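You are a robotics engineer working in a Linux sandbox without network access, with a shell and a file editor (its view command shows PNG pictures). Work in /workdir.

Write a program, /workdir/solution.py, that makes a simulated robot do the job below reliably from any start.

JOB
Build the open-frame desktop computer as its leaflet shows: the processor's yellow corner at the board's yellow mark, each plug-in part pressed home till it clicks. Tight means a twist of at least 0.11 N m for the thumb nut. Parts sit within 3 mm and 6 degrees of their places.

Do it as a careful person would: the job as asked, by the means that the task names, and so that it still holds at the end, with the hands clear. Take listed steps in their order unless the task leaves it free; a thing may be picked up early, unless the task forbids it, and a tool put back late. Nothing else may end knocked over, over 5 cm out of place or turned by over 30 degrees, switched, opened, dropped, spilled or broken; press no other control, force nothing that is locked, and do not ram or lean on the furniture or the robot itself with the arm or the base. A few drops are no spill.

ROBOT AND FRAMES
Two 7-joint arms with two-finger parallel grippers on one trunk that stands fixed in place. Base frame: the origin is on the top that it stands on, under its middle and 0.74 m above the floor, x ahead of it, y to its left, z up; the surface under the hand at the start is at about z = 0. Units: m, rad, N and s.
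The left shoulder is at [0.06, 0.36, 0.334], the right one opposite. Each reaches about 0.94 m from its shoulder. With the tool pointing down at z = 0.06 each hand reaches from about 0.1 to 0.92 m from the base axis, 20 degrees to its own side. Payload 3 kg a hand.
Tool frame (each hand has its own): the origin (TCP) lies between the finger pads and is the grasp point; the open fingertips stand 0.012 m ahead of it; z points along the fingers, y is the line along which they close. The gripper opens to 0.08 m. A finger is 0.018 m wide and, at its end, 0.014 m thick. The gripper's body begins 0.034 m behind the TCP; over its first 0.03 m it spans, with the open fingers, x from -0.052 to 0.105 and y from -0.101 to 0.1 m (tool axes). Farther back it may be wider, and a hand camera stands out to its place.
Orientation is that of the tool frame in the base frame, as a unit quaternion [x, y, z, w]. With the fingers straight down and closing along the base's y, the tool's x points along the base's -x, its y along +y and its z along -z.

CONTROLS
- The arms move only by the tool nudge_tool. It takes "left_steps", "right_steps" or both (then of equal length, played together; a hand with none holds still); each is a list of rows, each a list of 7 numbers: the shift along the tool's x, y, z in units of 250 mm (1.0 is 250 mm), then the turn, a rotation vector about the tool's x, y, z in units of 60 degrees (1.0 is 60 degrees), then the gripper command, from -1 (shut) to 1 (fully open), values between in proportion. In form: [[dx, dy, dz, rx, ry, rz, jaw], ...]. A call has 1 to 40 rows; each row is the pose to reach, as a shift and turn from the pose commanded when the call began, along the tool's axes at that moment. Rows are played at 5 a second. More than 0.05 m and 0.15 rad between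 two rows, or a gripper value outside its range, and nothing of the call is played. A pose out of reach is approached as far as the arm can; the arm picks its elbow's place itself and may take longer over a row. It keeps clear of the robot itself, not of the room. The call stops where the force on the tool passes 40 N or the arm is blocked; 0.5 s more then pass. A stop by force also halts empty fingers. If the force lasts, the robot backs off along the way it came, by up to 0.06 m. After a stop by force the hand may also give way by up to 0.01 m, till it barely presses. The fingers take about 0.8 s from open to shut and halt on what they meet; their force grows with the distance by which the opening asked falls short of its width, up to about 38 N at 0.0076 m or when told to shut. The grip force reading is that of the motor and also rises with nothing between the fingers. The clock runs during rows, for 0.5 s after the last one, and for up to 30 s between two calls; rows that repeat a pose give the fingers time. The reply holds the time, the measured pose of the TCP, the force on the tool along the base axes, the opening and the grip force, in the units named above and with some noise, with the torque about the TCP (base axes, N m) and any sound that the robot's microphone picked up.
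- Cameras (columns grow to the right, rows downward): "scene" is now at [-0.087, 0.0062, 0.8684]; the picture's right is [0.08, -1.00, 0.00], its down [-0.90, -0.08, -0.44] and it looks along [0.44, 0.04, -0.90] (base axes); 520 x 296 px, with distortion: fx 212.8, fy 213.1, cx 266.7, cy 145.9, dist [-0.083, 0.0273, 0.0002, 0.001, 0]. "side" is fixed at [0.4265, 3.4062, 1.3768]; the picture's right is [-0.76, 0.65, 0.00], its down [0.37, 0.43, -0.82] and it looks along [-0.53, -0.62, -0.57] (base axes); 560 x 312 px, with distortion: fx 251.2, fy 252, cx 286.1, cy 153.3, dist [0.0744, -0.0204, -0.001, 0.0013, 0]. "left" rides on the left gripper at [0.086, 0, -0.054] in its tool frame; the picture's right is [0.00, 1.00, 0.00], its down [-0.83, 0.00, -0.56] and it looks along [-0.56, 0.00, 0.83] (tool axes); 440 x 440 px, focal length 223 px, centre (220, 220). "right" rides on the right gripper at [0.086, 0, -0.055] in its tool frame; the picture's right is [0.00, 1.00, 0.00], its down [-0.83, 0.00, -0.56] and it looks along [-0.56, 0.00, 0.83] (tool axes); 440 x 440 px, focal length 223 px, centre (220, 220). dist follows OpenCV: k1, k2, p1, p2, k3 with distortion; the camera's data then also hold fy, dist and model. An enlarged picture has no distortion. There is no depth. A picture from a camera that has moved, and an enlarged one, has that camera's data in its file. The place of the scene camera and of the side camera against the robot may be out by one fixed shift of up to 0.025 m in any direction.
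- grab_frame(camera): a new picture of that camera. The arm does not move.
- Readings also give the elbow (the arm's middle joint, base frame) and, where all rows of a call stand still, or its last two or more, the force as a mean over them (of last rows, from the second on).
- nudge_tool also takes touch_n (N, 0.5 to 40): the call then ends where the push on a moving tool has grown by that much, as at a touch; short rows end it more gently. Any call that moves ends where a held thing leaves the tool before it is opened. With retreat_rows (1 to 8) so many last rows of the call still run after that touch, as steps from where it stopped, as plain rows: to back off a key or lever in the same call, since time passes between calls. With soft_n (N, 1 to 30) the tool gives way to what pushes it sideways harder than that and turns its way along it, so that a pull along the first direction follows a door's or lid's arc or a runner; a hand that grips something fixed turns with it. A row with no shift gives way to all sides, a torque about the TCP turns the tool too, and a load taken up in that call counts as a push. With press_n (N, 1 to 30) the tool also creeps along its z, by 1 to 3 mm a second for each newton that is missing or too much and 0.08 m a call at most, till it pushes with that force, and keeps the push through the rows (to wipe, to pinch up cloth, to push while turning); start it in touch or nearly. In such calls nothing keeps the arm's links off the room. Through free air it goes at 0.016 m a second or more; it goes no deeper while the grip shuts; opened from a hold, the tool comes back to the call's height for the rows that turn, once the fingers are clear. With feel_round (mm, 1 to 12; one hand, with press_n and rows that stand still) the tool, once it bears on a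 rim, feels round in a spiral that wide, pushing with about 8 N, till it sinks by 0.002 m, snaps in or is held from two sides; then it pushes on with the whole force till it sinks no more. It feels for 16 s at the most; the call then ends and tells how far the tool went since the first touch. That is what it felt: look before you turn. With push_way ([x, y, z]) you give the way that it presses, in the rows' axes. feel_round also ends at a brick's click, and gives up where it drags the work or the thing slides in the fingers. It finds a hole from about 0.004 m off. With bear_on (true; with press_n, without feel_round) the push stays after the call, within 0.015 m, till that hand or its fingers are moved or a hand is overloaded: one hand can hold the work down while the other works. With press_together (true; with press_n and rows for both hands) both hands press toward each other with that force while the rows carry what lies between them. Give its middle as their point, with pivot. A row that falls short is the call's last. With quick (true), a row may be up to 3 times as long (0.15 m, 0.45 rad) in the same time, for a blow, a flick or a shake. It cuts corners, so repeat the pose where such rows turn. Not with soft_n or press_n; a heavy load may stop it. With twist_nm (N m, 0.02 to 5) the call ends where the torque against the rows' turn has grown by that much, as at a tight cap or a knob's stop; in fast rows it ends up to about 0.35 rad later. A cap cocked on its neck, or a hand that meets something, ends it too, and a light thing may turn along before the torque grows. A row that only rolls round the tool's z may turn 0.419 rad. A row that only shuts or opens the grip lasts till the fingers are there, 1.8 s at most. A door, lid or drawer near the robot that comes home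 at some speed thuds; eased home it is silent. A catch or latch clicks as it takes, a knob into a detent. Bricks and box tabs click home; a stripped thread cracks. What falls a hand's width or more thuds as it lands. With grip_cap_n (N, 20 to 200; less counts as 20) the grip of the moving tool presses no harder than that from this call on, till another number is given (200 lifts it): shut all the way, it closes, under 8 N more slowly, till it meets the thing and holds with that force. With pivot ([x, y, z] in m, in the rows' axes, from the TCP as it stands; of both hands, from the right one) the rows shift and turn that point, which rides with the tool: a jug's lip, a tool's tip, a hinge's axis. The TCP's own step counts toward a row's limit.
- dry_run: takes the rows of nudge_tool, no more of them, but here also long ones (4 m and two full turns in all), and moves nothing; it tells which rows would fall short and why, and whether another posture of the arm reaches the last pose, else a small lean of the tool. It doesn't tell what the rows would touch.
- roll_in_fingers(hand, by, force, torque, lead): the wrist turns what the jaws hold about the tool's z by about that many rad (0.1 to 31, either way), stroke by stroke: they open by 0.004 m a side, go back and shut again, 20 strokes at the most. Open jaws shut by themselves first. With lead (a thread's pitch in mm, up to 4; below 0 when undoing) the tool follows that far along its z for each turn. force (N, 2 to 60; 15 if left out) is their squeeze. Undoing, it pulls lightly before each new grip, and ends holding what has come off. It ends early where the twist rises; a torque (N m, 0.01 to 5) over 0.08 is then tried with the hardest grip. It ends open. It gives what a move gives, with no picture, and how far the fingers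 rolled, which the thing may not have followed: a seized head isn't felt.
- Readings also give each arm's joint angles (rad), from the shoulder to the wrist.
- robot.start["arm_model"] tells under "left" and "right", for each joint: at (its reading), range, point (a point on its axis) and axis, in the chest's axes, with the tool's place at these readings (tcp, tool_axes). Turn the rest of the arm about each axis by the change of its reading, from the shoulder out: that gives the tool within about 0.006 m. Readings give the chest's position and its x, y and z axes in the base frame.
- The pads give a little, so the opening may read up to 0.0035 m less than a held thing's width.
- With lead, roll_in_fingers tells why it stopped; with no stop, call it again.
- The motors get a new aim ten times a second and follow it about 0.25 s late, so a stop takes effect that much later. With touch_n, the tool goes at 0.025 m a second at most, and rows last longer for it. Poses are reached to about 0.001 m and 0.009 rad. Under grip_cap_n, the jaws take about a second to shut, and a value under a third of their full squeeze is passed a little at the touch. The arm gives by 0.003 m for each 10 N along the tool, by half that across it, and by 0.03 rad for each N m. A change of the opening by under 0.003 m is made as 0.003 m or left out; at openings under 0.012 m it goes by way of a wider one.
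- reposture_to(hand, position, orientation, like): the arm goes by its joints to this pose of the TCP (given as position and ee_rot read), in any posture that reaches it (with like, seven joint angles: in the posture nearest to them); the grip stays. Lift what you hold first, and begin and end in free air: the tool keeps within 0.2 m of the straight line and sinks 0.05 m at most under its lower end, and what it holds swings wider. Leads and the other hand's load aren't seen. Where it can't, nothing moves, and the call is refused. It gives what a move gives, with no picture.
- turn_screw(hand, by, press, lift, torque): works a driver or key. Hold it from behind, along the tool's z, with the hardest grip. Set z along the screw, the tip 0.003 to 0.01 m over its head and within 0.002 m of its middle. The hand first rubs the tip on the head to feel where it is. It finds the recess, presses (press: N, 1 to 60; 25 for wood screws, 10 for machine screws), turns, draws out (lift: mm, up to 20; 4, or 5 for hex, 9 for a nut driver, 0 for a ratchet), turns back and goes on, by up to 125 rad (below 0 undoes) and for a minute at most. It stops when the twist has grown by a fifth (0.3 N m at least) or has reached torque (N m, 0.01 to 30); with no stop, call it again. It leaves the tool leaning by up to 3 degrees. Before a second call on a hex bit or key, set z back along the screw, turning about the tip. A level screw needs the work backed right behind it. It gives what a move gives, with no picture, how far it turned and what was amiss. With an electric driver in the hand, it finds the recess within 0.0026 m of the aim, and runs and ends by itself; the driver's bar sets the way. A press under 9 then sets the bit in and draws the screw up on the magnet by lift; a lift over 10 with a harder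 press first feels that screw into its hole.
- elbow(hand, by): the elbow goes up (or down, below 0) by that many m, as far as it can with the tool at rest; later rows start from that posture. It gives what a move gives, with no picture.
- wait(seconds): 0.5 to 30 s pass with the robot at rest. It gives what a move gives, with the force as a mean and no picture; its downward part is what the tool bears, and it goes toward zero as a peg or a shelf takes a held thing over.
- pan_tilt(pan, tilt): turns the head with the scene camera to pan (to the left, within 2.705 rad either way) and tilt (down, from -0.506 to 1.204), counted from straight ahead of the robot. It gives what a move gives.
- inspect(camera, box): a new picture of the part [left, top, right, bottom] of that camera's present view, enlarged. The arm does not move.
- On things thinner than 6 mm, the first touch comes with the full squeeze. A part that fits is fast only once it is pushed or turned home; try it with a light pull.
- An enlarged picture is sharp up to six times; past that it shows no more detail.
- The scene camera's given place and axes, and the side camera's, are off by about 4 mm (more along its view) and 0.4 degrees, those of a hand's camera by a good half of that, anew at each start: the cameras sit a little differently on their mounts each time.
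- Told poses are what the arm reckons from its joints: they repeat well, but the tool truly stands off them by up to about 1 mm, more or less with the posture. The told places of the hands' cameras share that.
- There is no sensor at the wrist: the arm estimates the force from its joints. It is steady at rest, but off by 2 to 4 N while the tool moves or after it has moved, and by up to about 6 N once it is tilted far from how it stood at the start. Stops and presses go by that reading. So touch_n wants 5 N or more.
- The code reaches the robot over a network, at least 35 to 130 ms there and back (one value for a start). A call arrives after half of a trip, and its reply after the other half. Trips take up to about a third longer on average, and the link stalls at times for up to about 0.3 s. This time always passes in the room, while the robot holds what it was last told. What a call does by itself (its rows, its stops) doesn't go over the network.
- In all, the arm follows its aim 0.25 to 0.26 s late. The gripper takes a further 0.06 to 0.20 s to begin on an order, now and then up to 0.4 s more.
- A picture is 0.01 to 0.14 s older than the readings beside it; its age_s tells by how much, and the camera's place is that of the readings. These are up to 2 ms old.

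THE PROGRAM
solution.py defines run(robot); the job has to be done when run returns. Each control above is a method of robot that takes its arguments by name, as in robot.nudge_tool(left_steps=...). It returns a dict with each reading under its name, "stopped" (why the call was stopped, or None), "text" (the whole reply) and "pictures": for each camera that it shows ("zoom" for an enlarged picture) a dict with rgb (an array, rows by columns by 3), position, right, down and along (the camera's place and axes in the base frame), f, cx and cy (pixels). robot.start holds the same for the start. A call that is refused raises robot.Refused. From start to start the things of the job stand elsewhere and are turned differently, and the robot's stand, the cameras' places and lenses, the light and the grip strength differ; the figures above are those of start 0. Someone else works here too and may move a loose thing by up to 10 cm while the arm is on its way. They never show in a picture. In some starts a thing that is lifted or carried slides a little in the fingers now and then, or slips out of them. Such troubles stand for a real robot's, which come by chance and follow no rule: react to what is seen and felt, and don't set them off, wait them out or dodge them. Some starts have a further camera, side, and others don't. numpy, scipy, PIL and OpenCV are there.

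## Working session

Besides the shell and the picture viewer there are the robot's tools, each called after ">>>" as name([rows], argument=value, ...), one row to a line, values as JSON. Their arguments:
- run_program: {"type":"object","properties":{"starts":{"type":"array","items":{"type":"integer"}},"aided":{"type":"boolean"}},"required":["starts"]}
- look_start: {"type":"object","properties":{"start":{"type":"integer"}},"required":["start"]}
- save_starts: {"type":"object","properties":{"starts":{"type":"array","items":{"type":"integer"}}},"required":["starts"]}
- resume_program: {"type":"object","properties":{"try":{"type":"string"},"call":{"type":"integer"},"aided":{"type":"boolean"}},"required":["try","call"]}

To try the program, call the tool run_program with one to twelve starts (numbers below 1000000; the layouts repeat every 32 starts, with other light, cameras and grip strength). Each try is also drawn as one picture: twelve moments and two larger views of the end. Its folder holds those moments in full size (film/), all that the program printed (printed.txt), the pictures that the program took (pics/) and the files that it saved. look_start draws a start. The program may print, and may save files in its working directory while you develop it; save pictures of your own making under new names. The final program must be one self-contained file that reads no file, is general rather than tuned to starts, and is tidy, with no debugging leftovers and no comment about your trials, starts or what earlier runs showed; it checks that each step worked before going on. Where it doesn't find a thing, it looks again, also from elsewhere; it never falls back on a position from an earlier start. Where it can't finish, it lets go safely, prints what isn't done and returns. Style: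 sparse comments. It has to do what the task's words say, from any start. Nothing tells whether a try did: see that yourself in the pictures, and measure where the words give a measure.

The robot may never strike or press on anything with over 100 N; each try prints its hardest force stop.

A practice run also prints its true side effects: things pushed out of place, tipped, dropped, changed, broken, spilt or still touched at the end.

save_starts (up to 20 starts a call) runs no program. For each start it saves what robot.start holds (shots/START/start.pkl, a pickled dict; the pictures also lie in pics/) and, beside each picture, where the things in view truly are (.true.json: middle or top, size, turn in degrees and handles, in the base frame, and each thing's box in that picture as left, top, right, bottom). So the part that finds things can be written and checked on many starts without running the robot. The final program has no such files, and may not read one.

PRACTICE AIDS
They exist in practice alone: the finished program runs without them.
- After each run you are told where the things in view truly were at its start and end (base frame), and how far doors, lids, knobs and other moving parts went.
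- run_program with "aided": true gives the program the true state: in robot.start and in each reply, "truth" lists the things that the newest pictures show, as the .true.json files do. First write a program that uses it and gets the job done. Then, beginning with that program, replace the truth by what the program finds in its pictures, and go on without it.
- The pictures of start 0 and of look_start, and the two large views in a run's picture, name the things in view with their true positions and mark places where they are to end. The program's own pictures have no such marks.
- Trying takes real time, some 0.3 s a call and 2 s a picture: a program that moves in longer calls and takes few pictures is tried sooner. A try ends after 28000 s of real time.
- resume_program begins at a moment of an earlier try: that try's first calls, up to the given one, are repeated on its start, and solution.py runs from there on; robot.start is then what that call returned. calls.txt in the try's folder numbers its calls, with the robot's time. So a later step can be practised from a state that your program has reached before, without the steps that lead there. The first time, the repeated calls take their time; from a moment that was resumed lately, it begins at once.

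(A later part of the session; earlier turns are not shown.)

```bash
cd /workdir && cat dev/p5_bench.py
```

```text
# ---------------------------------------------------------------- what is where

# How many there are of each loose part, and the score with which one usually shows.
LOOSE = {CARD: (1, 0.8), FAN: (1, 0.9), DRIVE: (1, 1.0), PAD: (1, 0.8), PROCESSOR: (1, 1.05), SINK: (1, 0.95),
         BUTTON: (1, 0.8), NUT: (4, 1.15), SPACER: (4, 1.15)}


class Thing:
    """A part at a pose; it rides with the thing or arm that it is `on`."""

    def __init__(self, part, T, on=None):
        self.part, self.local, self.on = part, T, on
        self.fitted, self.refused = False, []

    @property
    def T(self):
        return self.local if self.on is None else self.on.T @ self.local

    @property
    def middle(self):
        return apply(self.T, self.part.shape.middle)

    @property
    def points(self):
        return apply(self.T, self.part.shape.points)

    def put(self, T, on):
        self.local, self.on = rigid(T if on is None else inv(on.T) @ T), on


class Bench:
    def __init__(self, robot):
        self.robot, self.things, self.room, self.clicks = robot, [], [], 0
        self.arms = [Arm(robot, side, self) for side in ('left', 'right')]
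        self.arms[0].other, self.arms[1].other = self.arms[::-1]
        self.bounds = np.array([(-120.0, -760.0), (760.0, 760.0)])
        self.frame = self.board = self.holder = None

    def add(self, part, T, on=None):
        self.things.append(Thing(part, T, on))
        return self.things[-1]

    def standing(self, *but):
        return [(thing.part.shape, thing.T) for thing in self.things if thing not in but and not isinstance(thing.on, Arm)]

    def walls(self):
        return [(Shape([box(*np.outer(half, (-1, 1)).ravel(), 'any')], 1e4), T) for T, half in self.room]

    def boxes(self):
        return [(T @ pose(*shape.middle), shape.half) for shape, T in self.standing() if shape not in (LEAFLET.shape, FOOTING.shape)]

    def dress(self, views, *but):
        """Tells the views what stands in them, leaving out what is to be looked for."""
        for view in views:
            view.others = self.standing(*but, *view.moving) + [pair for key, pair in view.moving.items() if key not in but]
        return views

    def use(self, arm):
        if not arm.other.held:
            arm.other.park()

    # ---- the first look round

    def head_view(self, frame):
        picture = self.robot.inspect(camera='scene', box=frame)['pictures']['zoom']
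        return View(picture, camera_pose(picture))

    def overview(self):
        """The head camera gives the walls and the three big things."""
        self.room = [(pose(1200, 0, 0), np.array([560, 2000, 2000])), (pose(0, -1020, 0), np.array([2000, 500, 2000]))]
        for arm in self.arms:
            arm.calibrate()
        self.add(FOOTING, pose())
        for pan, tilt in (0, 1.05), (0.12, 0.95), (-0.12, 1.15):
            self.robot.pan_tilt(pan=pan, tilt=tilt)
            near, wide = self.head_view([105, 70, 415, 246]), self.head_view([40, 0, 480, 250])
            found = {part: self.big_thing(part, near) for part in (FRAME, BOARD, STOCKED)}
            leaflet = search(LEAFLET.shape, [pose(540, 0, 0, rz=-90)], [wide], grid((160, 260, 0), 6),
                             (8, 8, 15, 0.5, 0.5, 1), 'any', 6)
            log('overview', [(p.name, round(s, 2), show(T)) for p, (s, T) in found.items()], leaflet.score, show(leaflet.T))  #dbg
            if min(score for score, _ in found.values()) > 0.35 and leaflet.score > 0.45:
                break
        else:
            raise Trouble('the frame, the board, the card holder or the leaflet was not found')
        wide.others = [(LEAFLET.shape, leaflet.T)]
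        mat = search(MAT.shape, [shifted(leaflet.T, 180)], [wide], grid((60, 60, 0), 6), (8, 8, 15, 0.1, 0.1, 0.5), 'any', 6)
        self.frame, self.board = self.add(FRAME, found[FRAME][1]), self.add(BOARD, found[BOARD][1])
        self.holder = self.add(HOLDER, found[STOCKED][1])
        for part, T in IN_HOLDER:
            self.add(part, T, self.holder)
        self.leaflet = self.add(LEAFLET, pose(*leaflet.T[:2, 3], rz=-90))
        self.mat = pose(*mat.T[:2, 3])
        self.furnish()

    def big_thing(self, part, view):
        sight = Sight(view)
        T = TopView(sight, 5, self.bounds).matches(part, pose(), 1)[0][1]
        T[2, 3] = BOARD_ON_STAND if part is BOARD else 0
        fits = [refine(part.shape, T @ pose(rz=turn), [view], (8, 8, 0.1, 0.1, 0.1, 3), 'table', reach=(6, 4, 3, 2))
                for turn in (0, 90, 180, 270)]
        return max(((fit.score + 0.5 * sight.painted(part.shape, fit.T)[0], fit.T) for fit in fits), key=lambda pair: pair[0])

    def furnish(self):
        """The walls stand behind the leaflet and along the mat's right edge; the bench's far left is taken."""
        foot, y = self.leaflet.T[0, 3], self.mat[1, 3]
        self.room = [(pose(foot + 675, 0, 0), np.array([500, 2000, 2000])), (pose(0, y - 1122, 0), np.array([2000, 500, 2000])),
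                     (pose(0, y + 1120, 0), np.array([2000, 500, 200])),
                     (pose(*self.leaflet.T[:2, 3], ry=27) @ pose(60, 0, 148), np.array([62, 212, 152]))]
        self.bounds = np.array([(-60, y - 630), (foot + 180, y + 610)])

    def shift_all(self, x, y):
        for thing in self.frame, self.board, self.holder, self.leaflet:
            thing.put(shifted(thing.T, x, y), None)
        self.mat = shifted(self.mat, x, y)
        self.furnish()

    def sweep(self, phase=0):
        """Pictures from above that cover the bench."""
        (x0, y0), (x1, y1) = self.bounds
        views = []
        for arm in self.arms:
            self.use(arm)
            side = np.sign(arm.home[1, 3])
            rows = [y for y in np.linspace(y0 + 150, y1 - 150, 5 + phase % 2) if y * side > 0]
            for k, y in enumerate(sorted(rows, key=abs)):
                for x in np.linspace(x0 + 170, x1 - 230, 2 + phase % 2)[::1 if k % 2 else -1]:
                    for pull in 0.4, 0.6, 0.8:
                        eye = np.r_[(1 - pull) * np.array([x, y]) + pull * np.array([340, 250 * side]), 470 - 40 * (phase % 3)]
                        if arm.go(hand_looking(eye, (x, y, 0), 25 * (phase % 3 and (-1) ** phase))):
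                            views.append(arm.look(2.0))
                            break
        return views

    def look_down(self, place, height=430.0, span=200.0, turn=0.0, aside=(0, 0)):
        """A picture from above that takes in `span` round the place."""
        for arm in sorted(self.arms, key=lambda arm: abs(norm(arm.chain.points[0, :2] - place[:2]) - 400)):
            self.use(arm)
            for pull in 0.1, 0.35, 0.6, 0.85:
                eye = np.r_[(1 - pull) * place[:2] + pull * np.array([340, 0.55 * arm.home[1, 3]]) + aside, height]
                if arm.go(hand_looking(eye, place, turn)):
                    return [arm.look(np.clip(0.98 * norm(eye - place) / span, 1, 6))]
        return []

    def survey(self):
        views = self.dress(self.look_down(self.frame.middle), self.frame)
        fit = search(FRAME.shape, [self.frame.T], views, grid((39, 39, 0), 3), (5, 5, 0.1, 0.05, 0.05, 2), 'table', 3)
        if fit.score > 0.4:
            self.shift_all(*(fit.T[:2, 3] - self.frame.T[:2, 3]))
        views = self.sweep()
        for thing, shape in (self.frame, FRAME.shape), (self.board, BOARD.shape), (self.holder, STOCKED.shape):
            self.dress(views, thing, *(t for t in self.things if t.on is thing))
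            fit = search(shape, [thing.T], views, grid((15, 15, 0), 3), (5, 5, 0.1, 0.05, 0.05, 2), 'table', 3)
            log('survey', thing.part.name, round(fit.score, 2), show(fit.T), show(thing.T))  #dbg
            thing.put(fit.T, None)
        self.add(REST, shifted(self.board.T, z=-self.board.T[2, 3]))
        leads = {part: [] for part in LOOSE}
        for phase, share in enumerate((0.82, 0.78, 0.66)):
            if self.missing():
                self.gather(self.sweep(phase) if phase else views, leads, share)

    def missing(self):
        return [part for part, (count, _) in LOOSE.items() if sum(thing.part is part for thing in self.things) < count]

    def gather(self, views, leads, share):
        """Adds the loose parts that show with that share of their usual score, the big ones first."""
        tops = [TopView(Sight(view), 2, self.bounds) for view in self.dress(views)]
        for part in self.missing():
            leads[part] += [lead for top in tops for lead in spot(top, part, part.rests)]
            for score, T in sorted(leads[part], key=lambda lead: -lead[0]):
                if score > share * LOOSE[part][1] and part in self.missing() and self.vacant(part, apply(T, part.shape.middle)):
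                    self.add(part, T)
                    log('found', part.name, round(score, 2), show(T))  #dbg

    def vacant(self, part, middle):
        for thing in self.things:
            if thing.part.body is not None and thing.part is not BOARD or thing.part is PAD and part is not PROCESSOR:
                above = apply(inv(thing.T), (*middle[:2], thing.middle[2]))
                if (np.abs(above - thing.part.shape.middle) < thing.part.shape.half + 3).all():
                    return False
        return not self.on_leaflet(middle)

    def on_leaflet(self, place):
        return place[0] > self.leaflet.T[0, 3] - 2 and abs(place[1] - self.leaflet.T[1, 3]) < 212

    # ---- looking again

    def look_round(self, place, span):
        height = place[2] + np.clip(1.5 * span, 230, 430)
        return self.dress([view for turn in (0, 120, 240)
                           for view in self.look_down(place, height, span, 0, 0.4 * height * pose(rz=turn + 60)[:2, 0])])

    def leads(self, relief, views, part):
        """The few likeliest poses of a missing part: by its outline if it has little colour, and by its paints."""
        found, traces = [], [Trace(view, part) for view in views]
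        if part in (SINK, CARD):
            for top in [TopView(Sight(view), 2.5, self.bounds) for view in views]:
                found += [(2 * score - 1, T) for score, T in spot(top, part, ANY_WAY)]
        found += [settle(relief, traces, part, place, part.radius / 2 + 8, 400)[0] for place in traces_on(relief, traces, part)]
        found = [(score, T) for score, T in found if not self.on_leaflet(apply(T, part.shape.middle))]
        found.sort(key=lambda lead: -lead[0])
        log('leads', part.name, *[np.r_[10 * score, apply(T, part.shape.middle), tilt_of(T)] for score, T in found[:6]])  #dbg
        return [T for score, T in found if score > max(0.1, 0.4 * found[0][0])]

    def seek(self, part, place=None, hints=()):
        """Looks for a part that is missing: at the poses `hints`, round the place where it was last, then everywhere."""
        relief, tried, leads = Relief(self.standing(), self.bounds), [], list(hints)
        for look in range(0 if place is not None else 3, 6):
            if look:
                views = self.look_round(np.r_[place[:2], 20], 50 + 120 * look) if look < 3 else self.dress(self.sweep(look - 2))
                dump('seek', self.robot, views, part.shape, pose(), pose())  #dbg
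                leads = self.leads(relief, views, part)
            middles, count = [apply(T, part.shape.middle) for T in leads], len(tried)
            for middle in middles:
                if len(tried) < count + 3 and all(norm(middle - other) > 15 for _, _, other in tried):
                    views = self.look_round(middle, part.radius + 55)
                    guesses = [T for T, other in zip(leads, middles) if norm(middle - other) < 25][:4]
                    tried.append((*pin_down(relief, views, part, middle, guesses), middle if look else middle + 99))
                    dump('pin', self.robot, views, part.shape, np.array(guesses), tried[-1][1])  #dbg
                    if tried[-1][0] > 0.8:
                        break
            score, T, _ = max(tried, key=lambda option: option[0], default=(0, None, None))
            if score > 0.8 - 0.15 * min(look, 1) - 0.03 * look:
                log('FOUND', part.name, score, show(T), apply(T, part.shape.middle))  #dbg
                return self.add(part, T @ overturned(part) if part.turns == 0 and T[2, 2] < 0 else T)
        raise Trouble(f'the {part.name} was not found')

    def find_base(self, base):
        """Looks for the frame or the board when it is not where it was."""
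        for arm in self.arms:
            arm.park()
        for turn in 0, 50, -50:
            views = self.dress(self.look_down(base.middle, 430, 260, turn), base, *(t for t in self.things if t.on is base))
            guesses = [turned(base.T, base.middle, rz=angle) for angle in range(-30, 31, 3)]
            fit = search(base.part.shape, guesses, views, grid((112, 112, 0), 4), (5, 5, 0.1, 0, 0, 2), 'table', 4)
            log('find base', fit.score, show(fit.T))  #dbg
            if fit.score > 0.3:
                return base.put(fit.T, base.on)
        raise Trouble(f'the {base.part.name} was not found')
```

```bash
cd /workdir && cat dev/p6_grip.py
```

```text
# ---------------------------------------------------------------- choosing a grip

DOWN = np.array([0, 0, -1.0])
NUT_OPENING = 19.5


class Seat:
    """Where a part belongs on its `base`. It meets the base `mouth` above there, and may be let go from `stands` down."""

    def __init__(self, part, base, place, mouth, stands=0.0):
        self.part, self.base, self.local, self.mouth, self.stands = part, base, pose(*place), mouth, stands
        self.clicks = part not in (SPACER, BOARD, NUT, PROCESSOR)

    @property
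    def T(self):
        return self.base.T @ self.local


class Grip:
    """The tool's pose in the part's frame; the fingertips reach `depth` past the face that they come from."""

    def __init__(self, T, width, depth=0.0, cost=0.0, rough=False):
        self.T, self.width, self.depth, self.cost, self.rough = T, width, depth, cost, rough


@functools.lru_cache(None)
def grips(part, way, tilts=(0,)):
    """Grips that come along `way`, one of the part's axes; the best come first."""
    way, found = np.array(way), []
    down = np.abs(way).argmax()
    for across, sign, whole in itertools.product({0, 1, 2} - {down}, (1, -1), (False, True)):
        body = part.body.copy()
        if whole:
            body[across] = part.shape.points[:, across].min(), part.shape.points[:, across].max()
        size, middle = body[:, 1] - body[:, 0], body.mean(1)
        repeated = down == 2 and (part.turns != 1 and sign < 0 or part.turns in (0, 4) and across == 0)
        repeated |= whole and (way[2] < 0 or np.abs(body - part.body).max() < 2)
        if size[across] > 68 or repeated or (part is BUTTON and across == 2):
            continue
        T = np.eye(4)
        T[:3, 1], T[:3, 2] = sign * np.eye(3)[across], way
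        T[:3, 0] = np.cross(T[:3, 1], T[:3, 2])
        length = size[3 - down - across]
        depths = {min(d, size[down] - 0.3) for d in (3.3, 4.5, 5.5, 6.5, 8, 11, 14, 18, 22)}
        offsets = np.linspace(-1, 1, 11) * max(length / 2 - 9, length / 2 + 4 if length < 45 else 0)
        if part.turns == 0 and across != 2:
            depths, offsets = (depths, [0]) if down == 2 else ([size[down] - 0.3], offsets)
        pads = [grid((8, 0, 9), 1) + (0, side * (size[across] / 2 - 0.8), 3) for side in (-1, 1)]
        for depth, offset, tilt in itertools.product(depths, offsets, tilts):
            G = T.copy()
            G[:3, 3] = middle + way * (depth - size[down] / 2) + offset * T[:3, 0]
            overlap = min(18, length, length / 2 + 9 - abs(offset))
            cost = 16 / depth + 3 * (1 - overlap / min(18, length)) + abs(offset) / 20 + abs(tilt) / 12 + size[across] / 100
            G = G @ pose(ry=tilt) @ pose(z=-12)
            if (clearance(finger_shape(round(size[across]) + 2), G, [(part.shape, pose())]) > 0
                    and (not whole or all(part.shape.distance(apply(G, pad)).min() < 0 for pad in pads))):
                found.append(Grip(G, size[across], depth, cost + whole))
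    return sorted(found, key=lambda grip: grip.cost)


def equals(part, T):
    """The poses that leave the part looking as it does at T."""
    return [T @ pose(rz=turn) for turn in np.arange(0, 360, 360 / (part.turns or 36))]


def room_for(tool, opening, things):
    """How far the hand keeps off the things, the bench and the zone that the robot guards round its arms' feet."""
    hand = hand_shape(round(2 * opening) / 2)
    palm = apply(tool, hand.samples[hand.samples[:, 2] < -33, :3])[:, :2] - SHOULDERS[int(tool[1, 3] < 0)]
    room = min(norm(palm, axis=1).min() - 103, 0.8 + apply(tool, hand.points)[:, 2].min())
    return room if room < 0 else min(room, clearance(hand, tool, things))


def hidden(tool, things):
    """Does anything stand between the hand's camera and its fingertips?"""
    eye = (tool @ MOUNT)[:3, 3]
    sight = apply(tool, (0, 0, 8)) - eye
    return any(shape.cast(apply(inv(T), eye), unit(sight)[None] @ T[:3, :3])[0][0] < norm(sight) - 3 for shape, T in things)


def tightness(room):
    return np.inf if room < 0.3 else 1.5 / (room + 0.3)


def awkward(tool):
    return 0.1 * (1 + tool[0, 0])


def loosened(width):
    return max(12.0, width + 4)


def screwing(tool, seat):
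    return hand_down(*seat.T[:2, 3], seat.T[2, 3] + 16.5, yaw_of(tool) + 180)


class Plan:
    """`arm` takes the thing with `grip`; with a `second` grip it then hands it to the other arm."""

    def __init__(self, cost=np.inf, arm=None, grip=None, opening=None, tool=None, second=None):
        self.cost, self.arm, self.grip, self.opening, self.tool, self.second = cost, arm, grip, opening, tool, second


class Planner:
    """Weighs grips on one thing; `slack` is how much tighter than planned a seat may turn out."""

    def __init__(self, bench, thing, slack=0.0, without=()):
        self.bench, self.thing, self.slack, self.efforts, self.rooms = bench, thing, slack, {}, {}
        self.things = bench.standing(thing, *without) + bench.walls()[:2]

    def effort(self, arm, T):
        key = arm, tuple(np.round(T[:3, 3] / 30)), tuple(np.round(T[:3, :3].ravel() * 3))
        if key not in self.efforts:
            space = Space(arm.chain, self.bench.room, [], ())
            self.efforts[key] = 0.4 * arm.posture(T, space, False, abs(T[2, 2]) < 0.8)[0]
        return self.efforts[key] + sum(9 for side, S in self.thing.refused if side == arm.side and near(S, T, 6, 20))

    def taking(self, tool, grip):
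        """The cost of taking the thing with the tool there, and how far to open for it."""
        options = []
        for extra in 16, 10, 6:
            opening = max(12, min(80, grip.width + extra))
            room = room_for(tool, opening, self.things)
            options.append((tightness(room) + 4 / extra, opening))
            if room > 3:
                break
        cost, opening = min(options)
        return cost + (np.isfinite(cost) and hidden(tool, self.things)), opening

    def setting(self, tool, grip, seat):
        """The cost of setting the thing down with the tool there, and how far above its seat to let go."""
        if seat.part is NUT:
            upright = screwing(tool, seat)
            cost = tightness(room_for(shifted(tool, z=4), 20, self.things) + self.slack) + 4 * hidden(upright, self.things)
            return cost + (np.isfinite(cost) and 60 / (np.ptp(self.arc(upright)) + 1)), 0.0
        options = [(np.inf, 0.0)]
        for rise in np.unique(np.linspace(0, seat.stands, 3)):
            above = shifted(tool, z=rise)
            room = min(room_for(above, opening, self.things) for opening in (grip.width, loosened(grip.width)))
            options.append((tightness(room if room > 0.3 else min(0.3, room + self.slack)) + (0.7 + rise / 3 if rise else 0), rise))
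            if room > 2:
                break
        return min(options)

    def arc(self, tool):
        """How far the hand can roll either way round a nut."""
        def free(angle):
            key = round(yaw_of(tool @ pose(rz=angle)) / 2)
            if key not in self.rooms:
                self.rooms[key] = room_for(tool @ pose(rz=angle), NUT_OPENING, self.things)
            return self.rooms[key] > 0.5
        return [way * len(list(itertools.takewhile(free, way * np.arange(1, 25)))) for way in (-2, 2)]

    def endings(self, grip, seat):
        return [(*self.setting(T @ grip.T, grip, seat), T @ grip.T) for T in equals(seat.part, seat.T)]

    def easiest(self, arm, options):
        """Of (cost, extra, tool) options, the best once the arm's effort is counted."""
        best = np.inf, None, None
        for cost, extra, tool in sorted(options, key=lambda option: option[0] + awkward(option[2])):
            if cost + awkward(tool) >= best[0]:
                break
            best = min(best, (cost + awkward(tool) + self.effort(arm, tool), extra, tool), key=lambda option: option[0])
        return best

    def direct(self, seat):
        """One hand takes the thing from above and sets it in."""
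        part, best = self.thing.part, Plan()
        for grip in grips(part, tuple(DOWN), (0, -15, 15)) if self.thing.T[2, 2] > 0.7 else ():
            if grip.cost + 0.7 >= best.cost:
                break
            ends = self.endings(grip, seat)
            if grip.cost + min(end[0] for end in ends) + 0.4 >= best.cost:
                continue
            starts = [(*self.taking(T @ grip.T, grip), T @ grip.T) for T in equals(part, self.thing.T)]
            for arm in self.bench.arms:
                start, end = self.easiest(arm, starts), self.easiest(arm, ends)
                if grip.cost + start[0] + end[0] < best.cost:
                    best = Plan(grip.cost + start[0] + end[0], arm, grip, *start[1:])
        return best

    def seconds(self, seat, arm):
        """The best few grips with which that arm can set the thing in, each with its cost."""
        found = []
        for grip in grips(seat.part, tuple(DOWN)):
            if found and grip.cost > found[0][0] + 1.2:
                break
            cost = grip.cost + self.easiest(arm, self.endings(grip, seat))[0]
            found = sorted(found + [(cost, grip)], key=lambda pair: pair[0])
        return [(cost, grip) for cost, grip in found[:30] if np.isfinite(cost)]

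    def relayed(self, seat):
        """One hand takes the thing as it lies and hands it to the other."""
        part, best = self.thing.part, Plan()
        for arm in self.bench.arms:
            seconds = self.seconds(seat, arm.other)
            for T in equals(part, self.thing.T) if seconds else ():
                way = np.round(DOWN @ T[:3, :3] * 0.62)
                if DOWN @ T[:3, :3] @ way < (0.8 if part.turns else 0.99):
                    continue
                for grip in grips(part, tuple(way), (0, -15, 15, -30, 30)):
                    if grip.cost + seconds[0][0] + 0.8 >= best.cost:
                        break
                    cost, opening = self.taking(T @ grip.T, grip)
                    cost += grip.cost
                    for more, second in seconds:
                        if cost + more >= best.cost:
                            break
                        total = cost + more + tightness(between(grip, second))
                        if total < best.cost and total + self.effort(arm, T @ grip.T) < best.cost:
                            best = Plan(total + self.effort(arm, T @ grip.T), arm, grip, opening, T @ grip.T, second)
        return best

    def pinch(self, v):
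        """Judges a pinch given by yaw, lean, roll and a shift from the thing's middle: (cost, (grip, opening), tool)."""
        thing = self.thing
        tool = hand_down(*thing.middle, *v[:2]) @ pose(rx=v[2]) @ pose(v[3], 0, v[5])
        P = apply(inv(tool) @ thing.T, thing.part.shape.samples[:, :3])
        P = P[(np.abs(P[:, 0]) < 9) & (P[:, 2] < 12)]
        if len(P) < 4 or P[:, 2].min() < -26 or not 3 < np.ptp(P[:, 1]) < 72:
            return np.inf, None, None
        width, middle = np.ptp(P[:, 1]), (P[:, 1].max() + P[:, 1].min()) / 2
        ends = [P[side * (P[:, 1] - middle) > width / 2 - 0.5] for side in (-1, 1)]
        hold = min(np.minimum(9 - np.abs(end[:, 0]), 12 - end[:, 2]).max() for end in ends)
        aside = np.sign(v[4]) * np.clip(abs(v[4]) - 25, 0, 38 - width / 2)
        tool, opening = tool @ pose(y=middle + aside), np.clip(width + 2 * abs(aside) + 9, 12, 80)
        skew = 1 - np.abs(tool[:3, 1] @ thing.T[:3, :3]).max() if thing.part.turns else 0
        cost = 8 / (hold + 0.01) + 20 * skew + abs(v[1]) / 40 + abs(v[2]) / 15 + abs(v[3]) / 40 + (abs(middle) + abs(aside)) / 6
        if cost < 25:
            wrist = np.array([apply(tool, (0, 0, -back)) for back in (130, 190, 250, 310)])
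            free = min([ball_distance(wrist, STAND).min() - 20] + [box_distance(wrist, *b).min() for b in self.bench.room]) - 55
            room = min(room_for(tool, jaw, self.things) for jaw in np.linspace(opening, width, 2 + int(abs(aside) / 6)))
            cost += min(tightness(room), 30 - room) + max(0, 10 - free) / 5
        else:
            cost += 60
        return cost, (Grip(inv(thing.T) @ tool, width, 18 - P[:, 2].min(), rough=True), opening), tool

    def rough(self):
        """Any pinch by which the thing can be carried to a roomier place."""
        rng, reach = np.random.default_rng(len(self.thing.refused)), self.thing.part.radius
        low, high = np.array([(-180, -35, -25, -reach - 6, -60, -reach / 2 - 12), (180, 60, 25, reach + 6, 60, 6)])
        seeds = rng.uniform(low, high, (2500, 6))
        seeds[:, 1:3] *= rng.random((2500, 2)) < (0.7, 0.3)
        options = []
        for v in sorted(seeds, key=lambda v: self.pinch(v)[0])[:24]:
            best = self.pinch(v)
            for spread in 0.97 ** np.arange(70):
                step = rng.normal(size=6) * spread * (12, 12, 8, 5, 15, 3) * (rng.random(6) < 0.5)
                trial = self.pinch(v + step)
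                v, best = (v + step, trial) if trial[0] < best[0] else (v, best)
            options += [best] * int(best[0] < 30)
        log('pinches', np.array([option[0] for option in options]))  #dbg
        (cost, extra, tool), arm = min(((self.easiest(arm, options), arm) for arm in self.bench.arms), key=lambda pair: pair[0][0])
        return Plan() if tool is None else Plan(cost, arm, *extra, tool)


def between(first, second):
    """The room between two hands that hold one part."""
    least = 6.0
    for a, b in (first.width, second.width + 10), (loosened(first.width) + 2, second.width):
        least = min(least, clearance(hand_shape(round(a)), first.T, [(hand_shape(round(b)), second.T)]))
        if least < 0.3:
            break
    return least
```

```bash
cd /workdir && sed -n 1,330p dev/p7_job.py
```

```text
# ---------------------------------------------------------------- the job

# Where else to try, along and across the hand, when a part rests on the rim of its seat.
ASIDE = [(0, 0), (1.3, 0), (-1.3, 0), (0, 1.2), (0, -1.2), (2.6, 0), (-2.6, 0)]


def leaning(thing, angle, heading):
    """The thing's pose tipped by that angle, its lowest point staying level."""
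    axis = pose(rz=heading)[:3, 1]
    T = pose(*thing.middle) @ twist(np.r_[0, 0, 0, angle * axis]) @ pose(*-thing.middle) @ thing.T
    return shifted(T, z=thing.points[:, 2].min() - apply(T, thing.part.shape.points)[:, 2].min())


class Job:
    def __init__(self, robot):
        self.robot, self.bench, self.seats, self.at_hand = robot, Bench(robot), [], None

    def list_seats(self):
        frame, board = self.bench.frame, self.bench.board
        self.seats = [
            *(Seat(SPACER, frame, (x, y, 12), 26) for x, y in STUDS), Seat(BOARD, frame, (0, 0, 29), 12.2),
            *(Seat(NUT, board, (x, y, 0), 9.2) for x, y in STUDS),
            Seat(DRIVE, board, (-14, -47, 3), 4.3, 2.8), Seat(PROCESSOR, board, (-10, 12, 3), 2.9, 3.2),
            Seat(STICK, board, (4, 73, 2.5), 9.5), Seat(WIRELESS, board, (-36, 73, 1.5), 5.5),
            Seat(SINK, board, (-10, 12, 7.3), 7), Seat(FAN, board, (-10, 12, 41.8), 5.6),
            Seat(MEMORY, board, (35, 4, 2), 5.4, 3.8), Seat(MEMORY, board, (56, 4, 2), 5.4, 3.8),
            Seat(BUTTON, board, (76, -46, 1.5), 7.5), Seat(POWER, board, (77, 4, 2), 10), Seat(CARD, board, (-11, -71, 2.5), 9)]

    def build(self):
        while self.seats:
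            self.fill(self.seats[0])
            checkpoint(self, len(self.seats) - 1, self.seats.pop(0))  #dbg
            continue  #dbg
            del self.seats[0]

    def fill(self, seat):
        bench = self.bench
        for _ in range(9):
            loose = [thing for thing in bench.things if thing.part is seat.part and not thing.fitted]
            thing = min(loose, key=lambda t: gap(t.T, seat.T)[0]) if loose else bench.seek(seat.part)
            self.at_hand, origin = thing, thing.T
            try:
                if self.fell_in(thing, seat) or self.set_in(self.take(thing, seat), seat):
                    return self.note_fitted(thing, seat)
            except Lost:
                lost = self.at_hand
                log('LOST', lost.part.name, show(lost.T))  #dbg
                bench.things.remove(lost)
                place, hints = lost.middle, [lost.T]
                if isinstance(lost.on, Arm):
                    hints = [T for T in (origin, seat.T) if norm((lost.T - T)[:2, 3]) < 12 and T[2, 3] > 6]
                for arm in bench.arms:
                    arm.rise()
                bench.seek(lost.part, place, hints)
        raise Trouble(f'the {seat.part.name} would not go in')

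    def note_fitted(self, thing, seat):
        thing.put(seat.T, seat.base)
        thing.fitted = True
        if seat.part is BOARD:
            thing.put(thing.T, None)
            self.bench.board = thing
            self.bench.frame.put(self.bench.frame.T, thing)
            for other in self.seats[1:]:
                other.base = thing

    def fell_in(self, thing, seat):
        """A part that has dropped into its seat needs no more than a press."""
        clicks = self.bench.clicks
        for T in equals(seat.part, seat.T):
            off = untwist(inv(T) @ thing.T)
            if thing.part is SPACER and norm(thing.middle - apply(T, SPACER.shape.middle)) < 4 and abs(thing.T[2, 2]) > 0.98:
                return True
            if thing.part is not NUT and np.abs(off[:2]).max() < 1.6 and off[2] < seat.mouth - 0.8 and norm(off[3:]) < 4:
                seat.local = inv(seat.base.T) @ T
                thing.put(T, None)
                if seat.clicks:
                    self.press(thing)
                return self.bench.clicks > clicks or not seat.clicks
        return False

    # ---- looking closely

    def viewpoint(self, arm, tool, height):
        """Goes to a place above and beside the pose that is `height` short of the tool's."""
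        self.bench.use(arm)
        q = arm.posture(tool, arm.space(hands=False), False)[1]
        if q is None:
            return False
        space, options = arm.space(), []
        for k, (x, y) in enumerate([(-60, 0), (-35, 40), (-35, -40), (0, 50), (0, -50), (45, 0), (0, 0)]):
            free, above, angles = arm.lifted(tool @ pose(x, y, -height), q, space, 20, -tool[:3, 2])
            options.append((min(free, 15) - k / 2, above, angles))
            if free > 14:
                break
        free, above, q = max(options, key=lambda option: option[0])
        return np.isfinite(free) and arm.go(above, q)

    def come_near(self, arm, goal):
        return arm.glide(goal @ pose(z=min(0.0, (inv(goal) @ arm.aim)[2, 3])), goal)

    def locate(self, thing, views, reach, leans=()):
        """Corrects the pose of a part from pictures; it may have tipped by any of `leans`."""
        part, shape, middle = thing.part, thing.part.shape, thing.middle
        self.bench.dress(views, thing)
        spin = 0 if part.turns == 0 and abs(thing.T[2, 2]) > 0.9 else min(4.0, 150 / part.radius)
        axes, shifts = pose(*middle), grid((reach, reach, 1.5), 1.5)

        def best(poses, loose):
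            guesses = [turned(T, middle, rz=k * spin) for T in poses for k in ((0, -1, 1) if spin else (0,))]
            free = (3, 3, 3, 4, 4, spin) if loose else (3, 3, 1, 0.3, 0.3, spin)
            return search(shape, guesses, views, shifts, free, 'table', 1.5, axes, 3 + 3 * loose)

        askew = np.abs(thing.T[2, :3]).max() < 0.999 and (part.turns or abs(thing.T[2, 2]) > 0.04)
        fit = best([thing.T], askew)
        if leans and fit.score < 0.75:
            tipped = best([leaning(thing, angle, heading) for angle in leans for heading in range(0, 360, 45)], True)
            log('  tipped', tipped.score, show(tipped.T), 'plain', fit.score)  #dbg
            fit = tipped if tipped.score > fit.score + 0.1 else fit
        if part in (PROCESSOR, BUTTON) and thing.on is None:
            fits = [fit] + [search(shape, [fit.T @ turn], views, grid((3, 3, 0), 1.5), (3, 3, 1, 0.3, 0.3, 2), 'table', 1.5, axes)
                            for turn in part.rivals]
            log('  rivals', [(round(f.score, 2), round(off_colour(shape, f.T, views), 2)) for f in fits])  #dbg
            fit = max(fits, key=lambda option: option.score - off_colour(shape, option.T, views) + 0.02 * (option is fit))
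        log('locate', part.name, fit.score, round(off_colour(shape, fit.T, views), 2), show(fit.T), 'moved', untwist(inv(axes) @ fit.T @ inv(thing.T) @ axes))  #dbg
        dump('loc', self.robot, views, shape, thing.T, fit.T)  #dbg
        if fit.score > 0.35:
            thing.put(fit.T, thing.on)
        return fit.score > 0.35

    def regard(self, arm):
        """Corrects the pose of the held part, which may have slid down or swung in the fingers."""
        thing = arm.held
        views = self.bench.dress([arm.frame_on(np.vstack([thing.points, thing.points + 6 * DOWN]), 5)], thing)
        shape, T, long = thing.part.shape, thing.T, thing.part.radius > 35
        tilt = min(0.5, (thing.part.radius / 60) ** 2)
        fit = refine(shape, T, views, (0.6, 0.4, 0.3, tilt, tilt, tilt), 'any', arm.T)
        down = unit(DOWN - DOWN @ arm.T[:3, 1] * arm.T[:3, 1])
        slides = np.outer(np.arange(-1, max(1.0, self.depth(arm)), 0.5), down)
        for swings, shifts, free in [(range(-8, 9, 2) if long else [0], slides, (0.4, 0.4, 2, tilt, 2 if long else tilt, tilt)),
                                     (range(-42, 43, 3), grid((12, 0, 12), 1) @ arm.T[:3, :3].T, (2, 0.4, 2, tilt, 3, tilt))]:
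            slid = search(shape, [arm.T @ pose(ry=angle) @ thing.local for angle in swings], views, shifts, free, 'any', 1, arm.T, 6)
            log('regard', thing.part.name, fit.score, untwist(inv(arm.T) @ fit.T @ inv(thing.local))[[0, 1, 2, 4]], slid.score, untwist(inv(arm.T) @ slid.T @ inv(thing.local))[[0, 1, 2, 4]], 'SLID' * int(slid.score > fit.score + 0.1))  #dbg
            fit = slid if slid.score > fit.score + 0.1 else fit
            if fit.score > 0.35:
                break
        dump('held', self.robot, views, shape, T, fit.T)  #dbg
        if fit.score < 0.28:
            self.put_down(arm)
        thing.put(fit.T, arm)

    def depth(self, arm):
        """How far the fingertips reach past the held part's near face."""
        part, local = arm.held.part, arm.held.local
        line = apply(inv(local), [(x, 0, z) for z in np.arange(-22, 12, 0.5) for x in (-7, 0, 7)])
        within = ((line > part.body[:, 0]) & (line < part.body[:, 1])).all(1)
        return 34 - within.argmax() // 3 * 0.5 if within.any() else 0.0

    # ---- taking

    def take(self, thing, seat):
        self.at_hand = thing
        for attempt in range(9):
            planner = Planner(self.bench, thing)
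            plan = planner.direct(seat)
            if plan.cost > 16:
                plan = min(plan, planner.relayed(seat), key=lambda option: option.cost)
            if plan.cost > 22 or attempt > 3:
                rough = planner.rough()
                plan = rough if rough.cost < plan.cost + 4 * attempt - 10 else plan
            if plan.arm is None:
                break
            arm, grip = plan.arm, plan.grip
            log('plan', thing.part.name, plan.cost, arm.side, 'grip', show(grip.T), 'depth', grip.depth, 'open', plan.opening, show(plan.tool), plan.second and show(plan.second.T))  #dbg
            thing.put(plan.tool @ inv(grip.T), thing.on)
            if self.grasp(arm, thing, grip, plan.opening):
                arm.move(shifted(arm.aim, z=30), touch_n=25)
                arm.rise()
                if grip.rough:
                    self.put_down(arm, plan.tool)
                self.regard(arm)
                return arm if plan.second is None else self.hand_over(arm, plan.second)
        if seat is self.seats[0]:
            self.make_room(thing)
        raise Trouble(f'no grip on the {thing.part.name}')

    def make_room(self, thing):
        """Lays aside the loose part that keeps the hand from the thing."""
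        loose = [other for other in self.bench.things if other is not thing and other.part.body is not None and not other.fitted]
        loose.sort(key=lambda other: other.part.shape.distance(apply(inv(other.T), thing.points)).min())
        for other in loose[:3]:
            if Planner(self.bench, thing, without=[other]).rough().arm:
                log('MAKE ROOM', other.part.name)  #dbg
                thing.refused = []
                self.put_down(self.take(other, next(seat for seat in self.seats[::-1] if seat.part is other.part)), away=thing)

    def examine(self, arm, thing, grip, opening):
        """Looks at the thing and its neighbours from two places; tells whether the grip still suits."""
        planned, back = thing.T @ grip.T, grip.depth + 18
        leans = (7, 14, 21) if thing.part in (PROCESSOR, CARD) and thing.on is None else ()
        views = [arm.frame_on(thing.points, 14)]
        if not self.locate(thing, views, 9, leans):
            raise Lost
        for other in self.bench.things:
            if (other is not thing and other.on is None and other.part is not FOOTING and other.part is not REST
                    and clearance(hand_shape(round(opening)), planned, [(other.part.shape, other.T)]) < 5 and other.part.radius < 100):
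                self.locate(other, [arm.frame_on(other.points, 10)], 4.5)
        tool = thing.T @ grip.T
        if not near(tool, planned, 20, 14):
            return False
        if not self.come_near(arm, tool @ pose(z=-back)):
            thing.refused.append((arm.side, tool))
            return False
        if not self.locate(thing, views + [arm.frame_on(thing.points, 8)], 3):
            raise Lost
        tool = thing.T @ grip.T
        log('room', room_for(tool, opening, self.bench.standing(thing)))  #dbg
        return near(tool, planned, 20, 14) and room_for(tool, opening, self.bench.standing(thing)) > -0.3

    def grasp(self, arm, thing, grip, opening):
        arm.open_to(max(opening, 50))
        if self.viewpoint(arm, thing.T @ grip.T, grip.depth + 18):
            if not self.examine(arm, thing, grip, opening):
                return False
            tool = thing.T @ grip.T
            arm.open_to(opening)
            arm.move(tool @ pose(z=-grip.depth - 6), tool, step=4, touch_n=7)
            if near(arm.T, tool, np.clip(0.3 * grip.depth, 1.5, 3.5), 2):
                self.ease(arm)
                arm.open_to(0)
                log('width', arm.width, 'for', grip.width, 'N', arm.squeeze, untwist(inv(tool) @ arm.T)[:3])  #dbg
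                if (-0.6 * grip.width if grip.rough else -3.5) < arm.width - grip.width < 1.5:
                    self.attach(arm, thing, grip)
                    return True
                if arm.width < 0.7:
                    arm.open_to(opening)
                    arm.move(arm.aim @ pose(z=-grip.depth - 18), step=8)
                    raise Lost
                arm.open_to(opening)
            log('MISSED', untwist(inv(tool) @ arm.T))  #dbg
            arm.move(arm.aim @ pose(z=-grip.depth - 18), step=8)
        thing.refused.append((arm.side, thing.T @ grip.T))
        return False

    def attach(self, arm, thing, grip):
        """The pads centre the part and square it."""
        off = untwist(inv(arm.T) @ thing.T @ grip.T) * (1, 0, 1, 0, thing.part.radius > 15, 0)
        thing.local, thing.on = twist(off) @ inv(grip.T), arm
        if grip.rough:
            thing.local = shifted(thing.local, y=-apply(thing.local, thing.part.body.mean(1))[1])

    def hand_over(self, giver, grip):
        thing, taker = giver.held, giver.other
        for T, q in self.meetings(giver, grip):
            taker.park()
            if not giver.go(T @ inv(thing.local), q):
                continue
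            self.regard(giver)
            if self.grasp(taker, thing, grip, grip.width + 10):
                giver.open_to(loosened(giver.width + 2))
                giver.move(giver.aim @ pose(z=-40), step=8)
                giver.glide(giver.aim @ pose(z=-70))
                giver.park()
                self.regard(taker)
                return taker
        taker.park()
        self.put_down(giver)

    def meetings(self, giver, grip):
        """Poses of the held part at which the other hand can take it, with the giver's joint angles."""
        thing, taker = giver.held, giver.other
        turns = Rotation.random(4000, random_state=0).as_matrix()
        liking = sum(turns @ G[:3, 2] @ unit(np.array([0.3, -np.sign(arm.home[1, 3]), -1]))
                     for arm, G in ((giver, inv(thing.local)), (taker, grip.T)))
        options = []
        for k, i in enumerate(np.argsort(-liking)[:240:8]):
            T = pose(380 + 60 * (k % 2), 0, 220 + 60 * (k % 3))
            T[:3, :3] = turns[i]
            T = T @ pose(*-thing.part.shape.middle)
            cost, q = giver.posture(T @ inv(thing.local), giver.space(taker.q), True, False)
            if q is not None:
                options.append((cost + taker.posture(T @ grip.T, taker.space(q, False), False, False)[0], T, q))
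        options.sort(key=lambda option: option[0])
        log('meetings', np.array([o[0] for o in options]))  #dbg
        return [(T, q) for cost, T, q in options[:3] if np.isfinite(cost)]

    def put_down(self, arm, attitude=None, away=None):
        """Lays the held part on a free patch of the bench, to be found anew; the hand leans as in `attitude`."""
        thing, bench = arm.held, self.bench
        log('PUT DOWN', thing.part.name)  #dbg
        if attitude is None:
            attitude = arm.aim if arm.aim[2, 2] < -0.95 else hand_down(0, 0, 0)
        bench.use(arm)
        spots = np.r_[300.0, 0, 10] + grid((260, 500, 0), 20)
        free = np.min([box_distance(spots, *b) for b in bench.boxes() + bench.room] + [ball_distance(spots, STAND) - 100], 0)
        liking = np.minimum(free - thing.part.radius, 70) - norm(spots[:, :2] - arm.T[:2, 3], axis=1) / 15
        if away:
            liking += np.minimum(0, norm(spots - away.middle, axis=1) - thing.part.radius - 130)
        planner = Planner(bench, thing)
        for spot in spots[np.argsort(-liking)[:90:3]]:
            tools = [pose(rz=turn) @ attitude for turn in range(0, 360, 30)]
            for tool in tools:
                tool[:3, 3] = spot - (0, 0, 10) - tool[:3, :3] @ apply(thing.local, thing.part.shape.middle)
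                tool[2, 3] -= apply(tool @ thing.local, thing.part.shape.points)[:, 2].min()
            options = [(tightness(min(room_for(shifted(tool, z=8), 80, planner.things),
                                      clearance(thing.part.shape, tool @ thing.local, planner.things)) - 5), None, tool) for tool in tools]
            tool = planner.easiest(arm, options)[2]
            if tool is not None and arm.go(shifted(tool, z=70)):
                arm.move(shifted(tool, z=20), step=8, touch_n=10)
                arm.move(shifted(tool, z=-12), step=3, touch_n=6)
                arm.open_to(80)
                thing.put(thing.T, None)
                arm.move(shifted(arm.aim, z=50), step=10)
                raise Lost
        raise Trouble(f'no place to lay the {thing.part.name} down')

    # ---- setting

    def align(self, arm, seat, doubtful):
        """Brings the held part over its seat; gives the height at which the hand has to let go."""
        thing, base = arm.held, seat.base
        for _ in range(3):
            planner = Planner(self.bench, thing, 2.0)
            _, rise, tool = planner.easiest(arm, planner.endings(Grip(inv(thing.local), arm.width + 1), seat))
            if tool is None:
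                break
            seat.local = inv(base.T) @ tool @ thing.local
            points, before = apply(seat.T, thing.part.shape.points), thing.local
            if not self.viewpoint(arm, tool, seat.mouth + 24):
                thing.refused.append((arm.side, tool))
```

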